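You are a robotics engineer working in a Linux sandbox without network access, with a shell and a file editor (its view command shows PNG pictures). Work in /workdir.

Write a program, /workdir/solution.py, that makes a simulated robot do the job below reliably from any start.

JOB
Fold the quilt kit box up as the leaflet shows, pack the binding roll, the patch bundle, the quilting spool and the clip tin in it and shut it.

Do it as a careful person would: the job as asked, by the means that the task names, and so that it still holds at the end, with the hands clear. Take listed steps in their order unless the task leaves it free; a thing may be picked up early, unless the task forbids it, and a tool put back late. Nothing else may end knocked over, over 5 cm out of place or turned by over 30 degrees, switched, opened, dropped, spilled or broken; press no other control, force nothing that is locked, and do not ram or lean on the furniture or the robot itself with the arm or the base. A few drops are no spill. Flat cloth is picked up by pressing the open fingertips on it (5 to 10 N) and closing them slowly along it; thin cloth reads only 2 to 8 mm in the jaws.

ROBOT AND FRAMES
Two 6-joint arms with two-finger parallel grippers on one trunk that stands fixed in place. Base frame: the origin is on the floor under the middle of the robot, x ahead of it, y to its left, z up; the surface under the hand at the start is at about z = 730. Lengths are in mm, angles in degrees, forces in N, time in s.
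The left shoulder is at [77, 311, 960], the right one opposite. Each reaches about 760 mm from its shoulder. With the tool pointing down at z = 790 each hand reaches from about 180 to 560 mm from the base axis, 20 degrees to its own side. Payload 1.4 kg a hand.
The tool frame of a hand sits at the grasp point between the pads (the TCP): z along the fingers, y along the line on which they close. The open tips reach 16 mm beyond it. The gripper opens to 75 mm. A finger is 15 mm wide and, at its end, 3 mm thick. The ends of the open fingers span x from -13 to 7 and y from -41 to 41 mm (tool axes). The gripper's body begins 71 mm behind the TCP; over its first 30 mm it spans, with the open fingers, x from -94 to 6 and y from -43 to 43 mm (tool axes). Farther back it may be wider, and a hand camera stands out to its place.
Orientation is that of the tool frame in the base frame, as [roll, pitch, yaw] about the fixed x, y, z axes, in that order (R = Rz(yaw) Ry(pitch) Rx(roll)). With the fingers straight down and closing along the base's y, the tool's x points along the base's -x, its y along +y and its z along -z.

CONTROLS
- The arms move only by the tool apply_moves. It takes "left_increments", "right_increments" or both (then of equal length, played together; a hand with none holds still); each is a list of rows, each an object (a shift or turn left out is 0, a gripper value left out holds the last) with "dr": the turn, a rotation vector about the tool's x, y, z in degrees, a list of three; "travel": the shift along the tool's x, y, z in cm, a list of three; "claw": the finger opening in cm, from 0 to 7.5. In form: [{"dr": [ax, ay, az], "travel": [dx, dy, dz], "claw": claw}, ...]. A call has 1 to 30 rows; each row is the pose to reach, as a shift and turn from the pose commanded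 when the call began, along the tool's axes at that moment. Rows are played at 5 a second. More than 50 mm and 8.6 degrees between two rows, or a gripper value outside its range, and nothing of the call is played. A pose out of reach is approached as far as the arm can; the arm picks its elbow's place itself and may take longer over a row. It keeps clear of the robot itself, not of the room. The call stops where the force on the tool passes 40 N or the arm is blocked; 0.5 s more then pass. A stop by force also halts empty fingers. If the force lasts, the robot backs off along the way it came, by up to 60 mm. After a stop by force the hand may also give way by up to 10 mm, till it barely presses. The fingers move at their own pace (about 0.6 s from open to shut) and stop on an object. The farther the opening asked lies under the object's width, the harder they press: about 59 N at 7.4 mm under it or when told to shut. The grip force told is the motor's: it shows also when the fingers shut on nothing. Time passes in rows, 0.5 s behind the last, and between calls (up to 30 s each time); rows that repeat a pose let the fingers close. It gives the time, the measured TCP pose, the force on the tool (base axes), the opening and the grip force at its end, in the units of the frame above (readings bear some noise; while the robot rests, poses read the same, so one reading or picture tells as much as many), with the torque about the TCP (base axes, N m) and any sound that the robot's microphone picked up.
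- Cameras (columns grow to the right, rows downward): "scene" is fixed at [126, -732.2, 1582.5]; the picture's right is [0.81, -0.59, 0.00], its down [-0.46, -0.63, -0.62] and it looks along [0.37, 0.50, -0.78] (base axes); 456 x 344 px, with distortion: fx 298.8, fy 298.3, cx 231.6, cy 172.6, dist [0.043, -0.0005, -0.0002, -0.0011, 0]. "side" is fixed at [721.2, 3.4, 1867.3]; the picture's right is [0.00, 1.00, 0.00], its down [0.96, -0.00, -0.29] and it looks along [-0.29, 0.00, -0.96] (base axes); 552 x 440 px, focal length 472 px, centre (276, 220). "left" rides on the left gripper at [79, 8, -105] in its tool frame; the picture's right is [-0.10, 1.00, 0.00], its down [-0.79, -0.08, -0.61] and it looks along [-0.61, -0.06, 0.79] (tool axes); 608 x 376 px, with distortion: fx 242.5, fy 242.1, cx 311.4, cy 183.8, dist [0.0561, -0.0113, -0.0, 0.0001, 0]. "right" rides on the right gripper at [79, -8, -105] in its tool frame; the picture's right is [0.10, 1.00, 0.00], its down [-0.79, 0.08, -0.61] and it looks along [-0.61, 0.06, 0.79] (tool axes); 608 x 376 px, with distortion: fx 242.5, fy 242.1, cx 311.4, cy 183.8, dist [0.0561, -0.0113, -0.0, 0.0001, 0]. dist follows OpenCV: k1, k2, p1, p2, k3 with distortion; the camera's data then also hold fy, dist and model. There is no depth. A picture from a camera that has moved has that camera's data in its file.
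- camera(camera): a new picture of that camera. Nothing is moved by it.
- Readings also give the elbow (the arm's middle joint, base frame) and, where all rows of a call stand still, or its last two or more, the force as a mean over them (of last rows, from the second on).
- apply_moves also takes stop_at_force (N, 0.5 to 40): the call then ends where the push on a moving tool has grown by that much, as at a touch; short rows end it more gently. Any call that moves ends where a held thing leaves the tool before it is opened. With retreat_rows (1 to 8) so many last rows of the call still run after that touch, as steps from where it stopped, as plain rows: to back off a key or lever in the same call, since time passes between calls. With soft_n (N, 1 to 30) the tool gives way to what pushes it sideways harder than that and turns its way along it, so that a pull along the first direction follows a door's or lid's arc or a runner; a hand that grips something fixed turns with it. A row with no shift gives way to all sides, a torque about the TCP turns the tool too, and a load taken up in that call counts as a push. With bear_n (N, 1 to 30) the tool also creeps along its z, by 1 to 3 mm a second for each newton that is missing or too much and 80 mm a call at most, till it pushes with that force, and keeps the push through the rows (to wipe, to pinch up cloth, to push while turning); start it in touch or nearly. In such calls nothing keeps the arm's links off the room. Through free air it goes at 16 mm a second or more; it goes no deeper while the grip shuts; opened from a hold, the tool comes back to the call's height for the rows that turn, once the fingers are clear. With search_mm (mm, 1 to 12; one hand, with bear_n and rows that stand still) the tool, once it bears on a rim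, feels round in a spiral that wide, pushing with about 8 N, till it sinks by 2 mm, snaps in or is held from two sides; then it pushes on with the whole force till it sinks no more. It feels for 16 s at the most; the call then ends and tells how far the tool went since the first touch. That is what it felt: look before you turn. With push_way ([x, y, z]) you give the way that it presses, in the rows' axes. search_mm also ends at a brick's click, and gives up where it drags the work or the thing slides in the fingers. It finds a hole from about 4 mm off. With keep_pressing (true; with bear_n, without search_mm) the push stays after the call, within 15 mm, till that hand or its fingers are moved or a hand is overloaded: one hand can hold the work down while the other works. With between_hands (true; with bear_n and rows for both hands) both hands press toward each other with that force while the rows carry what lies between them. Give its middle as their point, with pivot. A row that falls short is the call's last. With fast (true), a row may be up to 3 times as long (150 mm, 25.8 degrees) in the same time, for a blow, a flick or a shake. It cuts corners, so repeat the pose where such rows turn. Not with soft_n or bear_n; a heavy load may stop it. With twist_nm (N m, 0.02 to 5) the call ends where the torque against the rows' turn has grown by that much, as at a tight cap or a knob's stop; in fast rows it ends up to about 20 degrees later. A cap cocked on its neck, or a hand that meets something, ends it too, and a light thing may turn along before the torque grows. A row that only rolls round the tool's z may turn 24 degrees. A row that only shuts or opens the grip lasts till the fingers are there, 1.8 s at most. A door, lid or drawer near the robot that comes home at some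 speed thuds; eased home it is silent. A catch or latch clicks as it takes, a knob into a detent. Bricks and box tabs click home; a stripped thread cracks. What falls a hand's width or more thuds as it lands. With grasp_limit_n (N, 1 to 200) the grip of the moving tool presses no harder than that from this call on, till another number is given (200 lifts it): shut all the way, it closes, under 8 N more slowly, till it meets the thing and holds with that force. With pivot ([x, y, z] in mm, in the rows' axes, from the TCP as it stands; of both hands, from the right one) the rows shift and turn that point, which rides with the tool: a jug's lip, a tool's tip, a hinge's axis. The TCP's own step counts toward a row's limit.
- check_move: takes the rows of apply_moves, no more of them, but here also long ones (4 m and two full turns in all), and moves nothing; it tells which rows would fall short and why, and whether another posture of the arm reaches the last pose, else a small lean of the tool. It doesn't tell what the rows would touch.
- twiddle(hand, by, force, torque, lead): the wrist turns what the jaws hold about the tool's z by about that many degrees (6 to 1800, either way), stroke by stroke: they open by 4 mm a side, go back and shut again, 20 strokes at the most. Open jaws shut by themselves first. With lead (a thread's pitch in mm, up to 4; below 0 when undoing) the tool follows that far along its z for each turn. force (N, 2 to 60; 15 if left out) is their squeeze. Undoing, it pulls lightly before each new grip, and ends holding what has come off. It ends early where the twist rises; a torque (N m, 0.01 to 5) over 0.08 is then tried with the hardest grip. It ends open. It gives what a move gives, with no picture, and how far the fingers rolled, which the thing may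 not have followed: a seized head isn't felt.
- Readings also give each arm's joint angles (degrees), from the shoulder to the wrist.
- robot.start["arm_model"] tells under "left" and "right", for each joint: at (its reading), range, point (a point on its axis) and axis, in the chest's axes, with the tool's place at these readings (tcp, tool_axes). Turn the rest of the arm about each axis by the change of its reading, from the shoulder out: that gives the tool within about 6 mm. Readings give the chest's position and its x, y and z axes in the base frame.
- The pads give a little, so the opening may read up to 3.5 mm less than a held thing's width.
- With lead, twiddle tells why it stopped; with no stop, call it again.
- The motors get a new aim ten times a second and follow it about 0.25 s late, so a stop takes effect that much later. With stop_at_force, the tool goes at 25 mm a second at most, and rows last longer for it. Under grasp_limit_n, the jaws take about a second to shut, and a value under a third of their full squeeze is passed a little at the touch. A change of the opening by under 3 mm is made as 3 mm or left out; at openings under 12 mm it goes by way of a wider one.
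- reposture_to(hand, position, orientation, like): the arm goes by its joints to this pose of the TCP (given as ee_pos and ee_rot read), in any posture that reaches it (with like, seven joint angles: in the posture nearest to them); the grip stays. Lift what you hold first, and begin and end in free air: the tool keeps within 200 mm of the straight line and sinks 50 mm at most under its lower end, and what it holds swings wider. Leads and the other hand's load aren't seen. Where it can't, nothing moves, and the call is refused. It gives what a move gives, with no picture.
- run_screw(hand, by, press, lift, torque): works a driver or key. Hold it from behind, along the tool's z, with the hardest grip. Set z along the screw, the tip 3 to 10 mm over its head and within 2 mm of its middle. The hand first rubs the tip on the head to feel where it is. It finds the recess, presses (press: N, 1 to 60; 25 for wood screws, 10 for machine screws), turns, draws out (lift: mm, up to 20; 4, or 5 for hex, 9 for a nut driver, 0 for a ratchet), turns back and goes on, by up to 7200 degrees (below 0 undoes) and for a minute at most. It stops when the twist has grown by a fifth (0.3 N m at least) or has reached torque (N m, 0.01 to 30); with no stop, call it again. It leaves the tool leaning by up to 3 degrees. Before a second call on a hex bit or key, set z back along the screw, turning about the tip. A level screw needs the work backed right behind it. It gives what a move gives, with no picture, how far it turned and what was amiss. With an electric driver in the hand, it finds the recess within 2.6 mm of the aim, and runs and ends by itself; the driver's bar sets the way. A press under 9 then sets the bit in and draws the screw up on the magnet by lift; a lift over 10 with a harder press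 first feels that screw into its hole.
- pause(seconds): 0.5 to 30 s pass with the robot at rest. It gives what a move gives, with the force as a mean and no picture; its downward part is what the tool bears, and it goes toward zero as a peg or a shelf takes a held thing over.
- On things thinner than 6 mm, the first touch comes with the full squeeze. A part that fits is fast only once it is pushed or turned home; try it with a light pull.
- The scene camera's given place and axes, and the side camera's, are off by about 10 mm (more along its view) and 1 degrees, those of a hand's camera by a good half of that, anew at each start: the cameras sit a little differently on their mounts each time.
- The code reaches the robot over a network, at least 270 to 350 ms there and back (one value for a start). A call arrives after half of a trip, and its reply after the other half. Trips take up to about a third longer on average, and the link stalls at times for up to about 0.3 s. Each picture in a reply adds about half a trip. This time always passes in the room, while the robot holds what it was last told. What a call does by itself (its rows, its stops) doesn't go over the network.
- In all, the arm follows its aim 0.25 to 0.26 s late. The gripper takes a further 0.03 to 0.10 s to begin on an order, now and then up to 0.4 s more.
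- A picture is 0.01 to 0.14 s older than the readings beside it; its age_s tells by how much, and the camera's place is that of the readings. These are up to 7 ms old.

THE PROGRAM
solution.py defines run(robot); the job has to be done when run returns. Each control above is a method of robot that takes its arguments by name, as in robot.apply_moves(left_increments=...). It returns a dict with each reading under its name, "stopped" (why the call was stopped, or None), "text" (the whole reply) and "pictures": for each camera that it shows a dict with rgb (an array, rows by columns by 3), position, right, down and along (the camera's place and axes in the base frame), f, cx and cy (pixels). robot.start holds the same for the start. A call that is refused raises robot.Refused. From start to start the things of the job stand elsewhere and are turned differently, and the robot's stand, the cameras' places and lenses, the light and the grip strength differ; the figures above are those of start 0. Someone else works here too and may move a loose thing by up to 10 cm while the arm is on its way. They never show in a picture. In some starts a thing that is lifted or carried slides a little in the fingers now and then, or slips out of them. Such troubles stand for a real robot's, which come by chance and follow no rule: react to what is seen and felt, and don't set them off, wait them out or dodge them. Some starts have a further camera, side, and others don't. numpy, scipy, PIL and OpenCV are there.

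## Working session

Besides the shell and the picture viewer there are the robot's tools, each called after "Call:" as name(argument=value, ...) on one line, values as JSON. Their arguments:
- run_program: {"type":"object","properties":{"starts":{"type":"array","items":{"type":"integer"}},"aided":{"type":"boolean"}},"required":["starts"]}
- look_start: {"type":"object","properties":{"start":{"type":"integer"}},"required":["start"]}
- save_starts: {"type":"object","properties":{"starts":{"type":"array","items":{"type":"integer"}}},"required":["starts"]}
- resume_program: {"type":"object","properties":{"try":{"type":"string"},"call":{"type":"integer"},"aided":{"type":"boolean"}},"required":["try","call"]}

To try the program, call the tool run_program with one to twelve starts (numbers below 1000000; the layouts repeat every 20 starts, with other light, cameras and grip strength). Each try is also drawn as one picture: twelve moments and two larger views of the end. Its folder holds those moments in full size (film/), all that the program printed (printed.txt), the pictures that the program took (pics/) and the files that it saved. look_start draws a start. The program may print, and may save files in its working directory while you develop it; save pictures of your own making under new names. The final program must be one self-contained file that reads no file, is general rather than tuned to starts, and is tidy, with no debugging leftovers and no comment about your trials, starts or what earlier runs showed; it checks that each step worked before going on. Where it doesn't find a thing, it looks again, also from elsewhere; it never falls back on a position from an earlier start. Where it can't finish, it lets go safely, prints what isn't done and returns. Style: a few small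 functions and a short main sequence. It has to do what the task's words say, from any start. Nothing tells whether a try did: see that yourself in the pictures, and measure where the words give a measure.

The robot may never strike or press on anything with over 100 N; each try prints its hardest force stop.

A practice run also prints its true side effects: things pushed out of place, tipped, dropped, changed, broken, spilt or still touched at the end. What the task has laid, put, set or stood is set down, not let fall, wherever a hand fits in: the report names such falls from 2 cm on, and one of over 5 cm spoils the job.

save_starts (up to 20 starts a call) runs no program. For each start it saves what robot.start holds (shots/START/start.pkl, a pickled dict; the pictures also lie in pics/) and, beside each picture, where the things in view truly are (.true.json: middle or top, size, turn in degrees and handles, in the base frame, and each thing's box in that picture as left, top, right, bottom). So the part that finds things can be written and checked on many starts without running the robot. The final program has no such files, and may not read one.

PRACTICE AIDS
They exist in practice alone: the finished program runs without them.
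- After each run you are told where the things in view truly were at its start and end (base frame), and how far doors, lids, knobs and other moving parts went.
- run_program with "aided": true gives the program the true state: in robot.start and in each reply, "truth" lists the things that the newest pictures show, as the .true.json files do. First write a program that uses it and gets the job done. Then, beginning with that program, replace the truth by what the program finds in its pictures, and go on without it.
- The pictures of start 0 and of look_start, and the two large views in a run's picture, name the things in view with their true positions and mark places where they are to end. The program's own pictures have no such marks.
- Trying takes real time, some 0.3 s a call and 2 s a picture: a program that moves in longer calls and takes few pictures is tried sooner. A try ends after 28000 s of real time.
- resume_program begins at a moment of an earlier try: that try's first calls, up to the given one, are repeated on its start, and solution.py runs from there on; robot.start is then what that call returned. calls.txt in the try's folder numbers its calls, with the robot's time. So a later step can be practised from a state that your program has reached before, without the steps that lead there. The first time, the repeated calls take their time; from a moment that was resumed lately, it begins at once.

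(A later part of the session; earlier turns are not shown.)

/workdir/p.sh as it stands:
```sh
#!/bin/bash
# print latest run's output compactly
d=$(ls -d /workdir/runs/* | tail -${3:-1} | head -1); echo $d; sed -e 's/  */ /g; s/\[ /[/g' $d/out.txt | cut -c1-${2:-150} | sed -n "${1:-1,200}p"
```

Call:
resume_program(try="078_start16", call=562, aided=true)

```text
start 16: the program ran to its end; ended at 1086 s after 18 calls; force stops 0; side effects: kit box roll is still touched; kit box lid is still touched; kit box right dust is still touched; picture: runs/079_start16/film.png
truly, at the start (base frame, mm): quilt kit box middle [431.0, -170.0, 731.0], turned 176.0 degrees; binding roll middle [299.0, 189.0, 753.0], turned -90.0 degrees; quilt kit box inside top [431.0, -172.0, 733.0], turned 176.0 degrees; patch bundle middle [423.0, 125.0, 749.0], turned -86.0 degrees; quilting spool middle [326.0, 117.0, 755.0], turned -90.0 degrees; clip tin middle [401.0, 195.0, 747.0], turned -93.0 degrees; quilt kit box right front ear middle [321.0, -52.0, 731.0], turned to -0.0 degrees (shut 90.0, open 0.0); quilt kit box right side middle [313.0, -161.0, 731.0], turned to 0.0 degrees (shut 90.0, open 0.0); parts board middle [361.0, 157.0, 734.0], turned -90.0 degrees; quilt kit box front wall middle [439.0, -61.0, 731.0], turned to -0.0 degrees (shut 90.0, open 0.0); quilt kit box right back ear middle [305.0, -270.0, 731.0], turned to 0.0 degrees (shut 90.0, open 0.0); quilt kit box wall top middle [441.0, -33.0, 731.0], turned to -0.0 degrees (shut 90.0, open 0.0); quilt kit box inner wall middle [444.0, -5.0, 731.0], turned to -0.0 degrees (shut 90.0, open 0.0); quilt kit box back wall middle [423.0, -279.0, 731.0], turned to -0.0 degrees (shut 90.0,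 open 0.0); quilt kit box right lid wing middle [307.0, -378.0, 731.0], turned to 0.0 degrees (shut 90.0, open 0.0); quilt kit box left front ear middle [558.0, -69.0, 731.0], turned to -0.0 degrees (shut 90.0, open 0.0)
truly, at the end (base frame, mm): quilt kit box middle [392.0, -131.0, 735.0], turned -174.0 degrees; binding roll middle [299.0, 189.0, 753.0], turned -90.0 degrees; quilt kit box inside top [392.0, -133.0, 736.0], turned -174.0 degrees; patch bundle middle [423.0, 125.0, 749.0], turned -86.0 degrees; quilting spool middle [326.0, 117.0, 755.0], turned -90.0 degrees; clip tin middle [401.0, 195.0, 747.0], turned -93.0 degrees; quilt kit box wall top middle [382.0, -50.0, 782.0], turned to 89.2 degrees (shut 90.0, open 0.0); quilt kit box right lid wing middle [303.0, -152.0, 835.0], turned to 86.8 degrees (shut 90.0, open 0.0); quilt kit box front wall middle [382.0, -47.0, 757.0], turned to 90.2 degrees (shut 90.0, open 0.0); quilt kit box inner wall middle [383.0, -54.0, 757.0], turned to 90.0 degrees (shut 90.0, open 0.0); quilt kit box lid flap middle [387.0, -87.0, 894.0], turned to 74.6 degrees (shut 90.0, open 0.0); quilt kit box lid middle [395.0, -159.0, 846.0], turned to 40.3 degrees (shut 90.0, open 0.0); quilt kit box left side middle [484.0, -120.0, 760.0], turned to 91.4 degrees (shut 90.0, open 0.0); quilt kit box left lid wing middle [481.0, -133.0, 835.0], turned to 89.8 degrees (shut 90.0, open 0.0); quilt kit box right side middle [299.0, -141.0, 760.0], turned to 91.0 degrees (shut 90.0, open 0.0); quilt kit box right back ear middle [335.0, -216.0, 762.0], turned to 93.3 degrees (shut 90.0, open 0.0)
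truly, parts that move: quilt kit box right front ear turns from 90 (shut) to 0 (open) degrees: -0 at the start, -0 to -0 on the way, -0 at the end; quilt kit box right side turns from 90 (shut) to 0 (open) degrees: 0 at the start, 0 to 91 on the way, 91 at the end; quilt kit box front wall turns from 90 (shut) to 0 (open) degrees: -0 at the start, -0 to 90.5 on the way, 90.2 at the end; quilt kit box right back ear turns from 90 (shut) to 0 (open) degrees: 0 at the start, 0 to 172 on the way, 93.3 at the end; quilt kit box wall top turns from 90 (shut) to 0 (open) degrees: -0 at the start, -0 to 90.6 on the way, 89.2 at the end; quilt kit box inner wall turns from 90 (shut) to 0 (open) degrees: -0 at the start, -0 to 91.4 on the way, 90 at the end; quilt kit box back wall turns from 90 (shut) to 0 (open) degrees: -0 at the start, -0.1 to 90.5 on the way, 31.8 at the end; quilt kit box right lid wing turns from 90 (shut) to 0 (open) degrees: 0 at the start, 0 to 86.8 on the way, 86.8 at the end
FAILED the lid is stuck
```

```bash
cd /workdir; ./p.sh 7,200 170 | cut -c1-150
```

```text
/workdir/runs/079_start16
571 shut 107 [-55. -51.2 170.3] r [-57.3 -52.2 169.5] F [4. -1. 2.] w 67.9 g 0 lid=15 d [-0.8 0.5 -0.2] 
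572 shut 110 [-55. -45.1 168.3] r [-58.1 -46.4 166.7] F [5. -1. 2.] w 64.7 g 0 lid=18 d [-0.8 0.5 -0.2] 
573 shut 110 [-55. -45.1 168.3] r [-57. -45.2 167.2] F [4. -1. 2.] w 62.0 g 0 wing-=53 d [-0.8 0.5 -0.2] 
574 shut 110 [-55. -45.1 168.3] r [-58. -45.4 166.1] F [3. 1. 3.] w 56.2 g 1 wing-=66 d [-0.8 0.5 -0.2] 
575 shut 110 [-55. -45.1 168.3] r [-56.5 -47.7 165.4] F [2. 0. 2.] w 53.4 g 0 lid=21 wing-=77 d [1.2 -1.5 0.9] 
576 shut 110 [-55. -45.1 168.3] r [-56.5 -47. 167.2] F [-2. -4. 5.] w 45.6 g 0 lid=23 wing-=81 d [8.2 -7.5 5.5] 3
577 shut 116 [-55. -33.1 163.4] r [-54.7 -34.5 164.9] F [-3. -3. 3.] w 45.6 g 1 lid=29 d [13.2 -11.5 7.8] 5
578 shut 122 [-55. -21.7 157.3] r [-55.7 -22.7 155.1] F [-5. -8. -1.] w 45.6 g 1 lid=36 d [13.2 -11.5 7.8] 5
579 shut 128 [-55. -11. 150.] r [-54.4 -14.5 152. ] F [-7. -9. 1.] w 45.6 g 2 lid=40 wing-=84 d [13.2 -11.5 7.8] 5
580 shut 134 [-55. -1.1 141.6] r [-51.5 -19.4 149.1] F [-7. -12. 5.] w 46.0 g 4 wing-=87 d [15.2 -10.5 7.8] 2
FAILED the lid is stuck
```

```bash
cd /workdir && ls && cat mk.sh p.sh && wc -l src/*
```

```text
__pycache__
an1.py
an2.py
an3.py
an4.py
an5.py
an6.py
avg.png
bodyfit.py
clear.py
e.py
kin.py
lay.py
lg.py
lg2.py
lib0.py
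lib1.py
m.jpg
m.png
m1.txt
m2.png
m_shut.txt
main.txt
mk.sh
mont.py
p.sh
pics
rect.py
rect2.py
runs
shots
solution.py
src
start0
t.py
top.py
truthlib.py
vis0.py
#!/bin/bash
# ./mk.sh [checkpoint.pkl] < main
cd /workdir; (cat src/[a-x]_*.py; if [ -n "$1" ]; then echo "BLOB='$(base64 -w0 $1)'"; else echo "BLOB=None"; fi; cat) > solution.py; python3 -m py_compile solution.py
#!/bin/bash
# print latest run's output compactly
d=$(ls -d /workdir/runs/* | tail -${3:-1} | head -1); echo $d; sed -e 's/  */ /g; s/\[ /[/g' $d/out.txt | cut -c1-${2:-150} | sed -n "${1:-1,200}p"
  103 src/a_kin.py
  181 src/b_arm.py
   75 src/c_box.py
  104 src/c_eye.py
   82 src/c_world.py
  186 src/d_fold.py
  142 src/e_walls.py
  121 src/f_lid.py
   67 src/x_dev.py
 1061 total
```

```bash
cd /workdir && cat src/a_kin.py src/b_arm.py src/c_box.py
```

```text
import re

import cv2
import numpy as np
from scipy.linalg import block_diag
from scipy.optimize import least_squares
from scipy.spatial.transform import Rotation

A = np.array
X, Y, Z = np.eye(3)
TABLE = 730.0
TIP = A([0, 0, 17.0])
DOWN = np.diag([-1.0, 1, -1])
WRIST = A([44, 0, 166.3])
SIGN = {'right': 1, 'left': -1}
LOW = A([-148, -88, 2, -88, 2, -118.0])
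HIGH = A([173, 118, 175, 88, 178, 118.0])
STIFF = A([1.4, 1.4, 1.4, 0.22, 0.2, 0.2])
FLEX = A([0, 0, 0.11, 0.44, 0.44, 0.44])


def sin(a):
    return np.sin(np.radians(a))


def cos(a):
    return np.cos(np.radians(a))


def atan(y, x):
    return np.degrees(np.arctan2(y, x))


def norm(v):
    return np.linalg.norm(v, axis=-1)


def rot(v):
    """Rotation matrix of a rotation vector in degrees."""
    return cv2.Rodrigues(np.radians(A(v, float)))[0]


def unrot(R):
    return np.degrees(Rotation.from_matrix(R).as_rotvec())


def heading(a):
    return A([cos(a), sin(a), 0])


def tool(yaw, tilt=0, toward=None):
    """Tool pointing down and turned by yaw, its tip then swung by tilt toward a heading."""
    toward = yaw if toward is None else toward
    return rot(-tilt * heading(toward + 90)) @ rot(yaw * Z) @ DOWN


def between(R0, R1, k):
    """Tool axes part of the way from R0 to R1, turning so that the wrist never passes its back side."""
    parts = []
    for R in (R0, R1):
        tilt = np.cross(-Z, R[:, 2])
        tilt *= atan(norm(tilt), -R[2, 2]) / max(norm(tilt), 1e-9)
        parts.append(np.r_[tilt, atan(*(rot(-tilt) @ R @ DOWN)[1::-1, 0])])
    v = parts[0] + (parts[1] - parts[0]) * k
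    return rot(v[:3]) @ rot(v[3] * Z) @ DOWN


def shoulder(side):
    return A([60, -300.0 * SIGN[side], 960])


def chain(side, q):
    """Joint origins, joint axes, TCP and tool axes of an arm."""
    s, base = SIGN[side], shoulder(side)
    R = rot(s * q[0] * Z)
    p1 = base + 20 * R[:, 0]
    p2 = p1 + R @ rot(q[1] * Y) @ [0, 0, 264]
    p3 = p2 + R @ rot((q[1] + q[2]) * Y) @ [-60, 0, 245]
    R4 = R @ rot((q[1] + q[2] + q[3]) * Y)
    wrist = p3 + 74 * R4[:, 2]
    T = R4 @ rot(s * (q[4] - 90) * X) @ rot(s * q[5] * Z)
    axes = A([s * Z, R[:, 1], R[:, 1], R[:, 1], s * R4[:, 0], s * T[:, 2]])
    return A([base, p1, p2, p3, wrist, wrist]), axes, wrist + T @ WRIST, T


def forward(side, q):
    return chain(side, q)[2:]


def inverse(side, p, T):
    """Joint angles for a TCP pose, and the least room left to full stretch or a joint's end."""
    s, w = SIGN[side], p - T @ WRIST - shoulder(side)
    a = atan(w[1], w[0])
    M = rot(-a * Z) @ T
    pitch = atan(M[0, 2], M[2, 2]) % 360
    r, h = np.hypot(w[0], w[1]) - 20 - 74 * sin(pitch), w[2] - 74 * cos(pitch)
    d, upper, fore = np.hypot(r, h), 264, np.hypot(60, 245)
    bend = np.degrees(np.arccos(np.clip((d * d - upper ** 2 - fore ** 2) / (2 * upper * fore), -1, 1)))
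    q2 = atan(r, h) - atan(fore * sin(bend), upper + fore * cos(bend))
    q3 = bend + atan(60, 245)
    q5 = 90 - s * np.degrees(np.arcsin(np.clip(M[1, 2], -1, 1)))
    q = A([s * a, q2, q3, pitch - q2 - q3, q5, s * atan(M[1, 0], M[1, 1])])
    return q, min(upper + fore - d, (q - LOW).min(), (HIGH - q).min())


def gravity(side, q):
    """Torques that the arm's own weight puts on its joints."""
    points, axes, _, T = chain(side, q)
    masses = ((1, 1.5, points[1:3].mean(0)), (2, 1.0, points[2:4].mean(0)), (3, 0.8, points[4]),
              (5, 0.8, points[4] + T @ [10, 0, 70]))
    return sum(-9.8e-3 * kg * np.cross(axes, at - points)[:, 2] * (np.arange(6) <= link) for link, kg, at in masses)


def drag(side, q):
    """How far friction lets each joint trail its command: rising (row 0) and falling (row 1)."""
    g2, g3 = abs(gravity(side, q)[1:3])
    return A([[0.3, 0.3 + 0.09 * g2, 0.1 + 0.15 * g3, 0.7, 0.8, 0.75],
              [0.3, 0.45 + 0.11 * g2, 0.15 + 0.2 * g3, 0.8, 0.8, 0.75]])


class Arm:
    """One arm, commanded by its joints so that friction, sag under a push and its errors are allowed for.

    The errors: six joint offsets, the shift and lean of its foot, the shift and turn of its camera.
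    """

    def __init__(self, robot, side):
        self.robot, self.side = robot, side
        self.error, self.gain, self.clicks = np.zeros(17), np.ones((2, 6)), 0
        self.read(robot.start)
        self.restart()

    def read(self, reply):
        side = self.side
        self.reply, self.opening = reply, reply[side + '_opening']
        self.squeeze = reply[side + '_gripper_force']
        self.clicks += str(reply.get('heard')).count('click')
        q = np.delete(A(reply[side + '_joint angles']), 2)
        points, axes, p, R = chain(side, q)
        seen = Rotation.from_euler('xyz', reply[side + '_ee_rot'], degrees=True).as_matrix()
        J = np.r_[np.radians(np.cross(axes, p - points)).T, axes.T, np.eye(6)]
        error = np.r_[reply[side + '_ee_pos'] - p, unrot(seen @ R.T), np.zeros(6)]
        self.q = q + np.linalg.lstsq(J, error, rcond=None)[0]

    def halt(self, cmd):
        self.cmd, self.goal, self.lead, self.push = cmd, self.q, np.zeros(6), np.zeros(3)

    def restart(self):
        """Make the place where the arm stands its commanded one."""
        p, R = forward(self.side, self.q)
        self.halt(self.q)
        angles = Rotation.from_matrix(R).as_euler('xyz', degrees=True)
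        try:
            self.read(self.robot.reposture_to(hand=self.side, position=p.tolist(), orientation=angles.tolist(),
                                              like=np.insert(self.q, 2, 0).tolist()))
        except self.robot.Refused:
            pass

    def place(self, q, at, error):
        p, R = forward(self.side, q + error[:6] + FLEX * gravity(self.side, q))
        foot, lean = shoulder(self.side), rot([*error[9:11], 0])
        return foot + error[6:9] + lean @ (p + R @ at - foot), lean @ R

    def pose(self, at=TIP, error=None):
        """Where a point of the tool is, and the tool's axes."""
        return self.place(self.q - 0.07 * (self.cmd - self.q), at, self.error if error is None else error)

    def aim(self, at=TIP):
        """Where a point of the tool was last sent, and the tool's axes."""
        return self.place(self.goal, at, self.error)

    def solve(self, p, R, at=TIP):
        """Joint readings that bring a point of the tool to a place, and the room left to the joints' ends."""
        foot, lean = shoulder(self.side), rot([*self.error[9:11], 0])
        q = inverse(self.side, foot + (p - R @ at - foot - self.error[6:9]) @ lean, lean.T @ R)
        return q[0] - self.error[:6] - FLEX * gravity(self.side, q[0]), q[1]

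    def lag(self, q, lead):
        d = drag(self.side, q) * self.gain
        return lead * np.where(lead > 0, d[0], d[1])

    def learn(self, moved):
        d = drag(self.side, self.q)
        for j in np.flatnonzero(moved):
            k = int(self.lead[j] < 0)
            seen = (self.cmd[j] - self.q[j]) * np.sign(self.lead[j]) / d[k, j]
            self.gain[k, j] += 0.5 * (np.clip(seen, 0.4, 1.8) - self.gain[k, j])

    def play(self, cmds, claws, **options):
        """Play joint commands, one or more rows each. False if the robot cut them short."""
        rows, last = [], self.cmd
        for cmd, claw in zip(cmds, claws):
            (p0, R0), (p1, R1) = forward(self.side, last), forward(self.side, cmd)
            n = int(max(norm(p1 - p0) / 46, norm(unrot(R0.T @ R1)) / 7.8, abs(cmd - last).max() / 14)) + 1
            rows += [(last + (cmd - last) * (i + 1) / n, claw) for i in range(n)]
            last = cmd
        while rows:
            p0, R0 = forward(self.side, self.cmd)
            steps = []
            for cmd, claw in rows[:30]:
                p, R = forward(self.side, cmd)
                steps.append({'dr': unrot(R0.T @ R).tolist(), 'travel': (R0.T @ (p - p0) / 10).tolist()})
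                if claw is not None:
                    steps[-1]['claw'] = float(np.clip(claw, 0, 75)) / 10
            self.read(self.robot.apply_moves(**{self.side + '_increments': steps}, **options))
            note(self, rows[:30][-1][0])
            stop = re.search(r'stopped in row (\d+)', self.reply['text'])
            short = re.search(r'out of reach.*?row (\d+):.*?short by ([\d.]+) mm and ([\d.]+)', self.reply['text'])
            if stop and 'held thing' in self.reply['text']:
                self.cmd, rows = self.q, rows[int(stop[1]) - 1:]
            elif self.reply['stopped']:
                self.halt(self.q)
                return False
            elif short:
                before, after = ([self.cmd] + [cmd for cmd, _ in rows])[int(short[1]) - 1:][:2]
                (p0, R0), (p, R) = forward(self.side, before), forward(self.side, after)
                left = (float(short[2]) + 3 * float(short[3])) / (norm(p - p0) + 3 * norm(unrot(R0.T @ R)) + 0.01)
                self.halt(after + (before - after) * min(left, 1))
                return False
            else:
                self.cmd, rows = rows[:30][-1][0], rows[30:]
        return True

    def move(self, *stops, at=TIP, claw=None, step=30, turn=6, hold=1, free=False, **options):
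        """Lead a point of the tool through stops (place, axes, force to push with[, opening]).

        A stop may leave out the force. With an opening, the fingers follow it and 'at' is a function of it.
        """
        width = self.opening
        point = at if callable(at) else lambda w: at
        (p0, R0), f0, start = self.aim(point(width)), self.push, self.q
        run, cmds, claws = np.zeros(6), [], []
        for p1, R1, *rest in stops:
            f1 = rest[0] + np.zeros(3) if rest else np.zeros(3)
            w1 = rest[1] if len(rest) > 1 else width
            swing = 2 * norm(unrot(R0.T @ between(R0, R1, 0.5)))
            n = int(max(norm(p1 - p0) / step, swing / turn, norm(f1 - f0) / 4, abs(w1 - width) / 8) - 0.01) + 1
            for k in np.arange(1, n + 1) / n:
                p, w = p0 + (p1 - p0) * k, width + (w1 - width) * k
                q, room = self.solve(p, between(R0, R1, k), point(w))
                if room < 1 and k == 1: print('REACH', self.side, p, q, room)
                points, axes = chain(self.side, q + self.error[:6])[:2]
                torque = np.cross(axes, p - points) @ (f0 + (f1 - f0) * k) / 1000
                d = q - self.goal
                run = np.where(run * d > 0, run + d, d)
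                self.lead, self.goal = np.clip(self.lead + d / 0.15, -1, 1), q
                cmds.append(np.clip(q + 0.93 * self.lag(q, self.lead) + torque / STIFF, LOW + 0.5, HIGH - 0.5))
                claws.append(w if len(rest) > 1 else claw)
            p0, R0, f0, width = p1, R1, f1, w1
        self.push = f0
        done = self.play(cmds + cmds[-1:] * hold, claws + claws[-1:] * hold, **options)
        if done and free:
            self.learn((abs(run) > 0.6) & (abs(self.q - start) > 0.2) & (abs(self.lead) > 0.9))
        return done

    def bear(self, p, R, *opening, at=TIP, most=12, more=0, **options):
        """Go to a stop against a load, and take what the tool falls short by as a change of that load."""
        done = self.move((p, R, self.push + more, *opening), at=at, **options)
        here = self.pose(at(self.opening) if callable(at) else at)[0]
        points, axes = chain(self.side, self.q + self.error[:6])[:2]
        J = np.cross(axes, here - points)
        push = self.push + 0.7 * np.linalg.solve(np.radians(J.T) @ (J / STIFF[:, None]) / 1000 + 0.3 * np.eye(3), p - here)
        self.push = push * min(1, most / max(norm(push), 1))
        return done

    def settle(self, within=1.0):
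        """In free air, work off what friction has left of the last move."""
        for _ in range(3):
            (p, R), (p1, R1) = self.pose(), self.aim()
            if norm(p - p1) < within and norm(unrot(R.T @ R1)) < within:
                return
            error, start = self.goal - self.q, self.q
            way, off = np.sign(error), abs(error) > [0.05, 0.06, 0.06, 0.12, 0.15, 0.3]
            lag = abs(self.lag(self.goal, way))
            lead = np.maximum(0.8 * lag, np.minimum((self.cmd - self.q) * way, 1.5 * lag) - 0.25 * abs(error))
            cmd, self.lead = np.where(off, self.goal + way * lead, self.cmd), np.where(off, way, self.lead)
            self.play([(self.cmd + cmd) / 2, cmd, cmd], [None] * 3)
            self.learn(off & ((self.q - start) * way > 0.12))

    def grip(self, width, force=200):
        self.play([self.cmd] * 2, [width] * 2, grasp_limit_n=float(force))

    def picture(self):
        return Picture(self.robot.camera(camera=self.side)['pictures'][self.side], *forward(self.side, self.q))


# The blank lying flat, y toward its front wall: each panel's parent, a point of its crease, its outward way.
CARD = 3.0
CREASES = {'front': ('base', 84.2 * Y, Y), 'top': ('front', 134.2 * Y, Y), 'inner': ('top', 140.9 * Y, Y),
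           'back': ('base', -84.2 * Y, -Y), 'lid': ('back', -134.3 * Y, -Y), 'tuck': ('lid', -291.5 * Y, -Y)}
SHAPES = {'base': [(93.5, -84.2), (93.5, 84.2)], 'front': [(94, 84.2), (94, 134.2)],
          'top': [(91.3, 134.2), (91.3, 140.9)], 'inner': [(90.9, 140.9), (87.7, 187.8)],
          'back': [(93.5, -134.3), (93.5, -84.2)], 'lid': [(88.9, -291.5), (88.9, -134.3)],
          'tuck': [(73.2, -334.5), (85.2, -291.5)]}
SHAPES = {name: A(half + [(-x, y) for x, y in half[::-1]]) for name, half in SHAPES.items()}
for mark, sign in (('-', -1), ('+', 1)):
    CREASES['side' + mark] = ('base', 93.5 * sign * X, sign * X)
    CREASES['front ear' + mark] = ('side' + mark, A([118 * sign, 80.8, 0]), Y)
    CREASES['back ear' + mark] = ('side' + mark, A([118 * sign, -80.8, 0]), -Y)
    CREASES['wing' + mark] = ('lid', A([88.9 * sign, -230, 0]), sign * X)
    for name, shape in {'side': [(93.5, -80.8), (144, -80.8), (144, 80.8), (93.5, 80.8)],
                        'front ear': [(96.7, 80.8), (142.5, 80.8), (142, 120), (131.7, 139.5), (96.7, 139.5)],
                        'back ear': [(96.7, -140.3), (132.3, -140.3), (142, -120.8), (142.5, -80.8), (96.7, -80.8)],
                        'wing': [(88.9, -288.7), (131.5, -272.5), (131.5, -187.7), (115, -159.7), (103, -148),
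                                 (88.9, -142)]}.items():
        SHAPES[name + mark] = A(shape)[::sign] * [sign, 1]


def rim(shape, gap=7):
    """Points along a panel's outline, each with the outline's direction."""
    points = []
    for a, b in zip(shape, np.roll(shape, -1, 0)):
        n = int(norm(b - a) / gap)
        points += [[*(a + (b - a) * (i + 0.5) / n), 0, *((b - a) / norm(b - a)), 0] for i in range(n)]
    return A(points)


RIMS = {name: rim(shape) for name, shape in SHAPES.items()}
RIMS['inner'][:, 1] += 3.5 * (RIMS['inner'][:, 1] > 187) * (abs(abs(RIMS['inner'][:, 0]) - 51.5) < 16.5)


class Box:
    """Place of the box and the angles of its creases."""

    def __init__(self, centre, yaw, angles=np.zeros(len(CREASES))):
        self.centre, self.yaw, self.angle = A([centre[0], centre[1], TABLE]), yaw, dict(zip(CREASES, angles))

    def way(self, v):
        return rot(self.yaw * Z) @ v

    def __call__(self, x, y, z):
        return self.centre + self.way([x, y, z])

    def frames(self, **angles):
        """For each panel, the rotation and shift that take the flat blank's middle plane into the room."""
        frames = {'base': (rot(self.yaw * Z), self.centre + CARD / 2 * Z)}
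        for name, (parent, point, out) in CREASES.items():
            (R, p), fold = frames[parent], rot(A([out[1], -out[0], 0]) * angles.get(name, self.angle[name]))
            frames[name] = R @ fold, p + R @ (point - fold @ point)
        return frames

    def rims(self, eye):
        """The outlines of the faces turned toward an eye, and steps along them that keep the card on the left."""
        points, steps = [], []
        for name, (R, p) in self.frames().items():
            face = np.sign((eye - p) @ R[:, 2])
            points.append(p + (RIMS[name][:, :3] + face * CARD / 2 * Z) @ R.T)
            steps.append(face * RIMS[name][:, 3:] @ R.T)
        return np.vstack(points), np.vstack(steps)

    def covers(self, eye, points):
        """Which lines of sight from an eye through these points meet a panel."""
        met = np.zeros(len(points), bool)
        for name, (R, p) in self.frames().items():
            e, rays, shape = (eye - p) @ R, (points - eye) @ R, SHAPES[name]
            k = (np.sign(e[2]) * CARD / 2 - e[2]) / (rays[:, 2] + 1e-9)
            d, edge = (e + k[:, None] * rays)[:, None, :2] - shape, np.roll(shape, -1, 0) - shape
            met |= (edge[:, 0] * d[..., 1] > edge[:, 1] * d[..., 0]).all(1) & (k > 0)
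        return met
```

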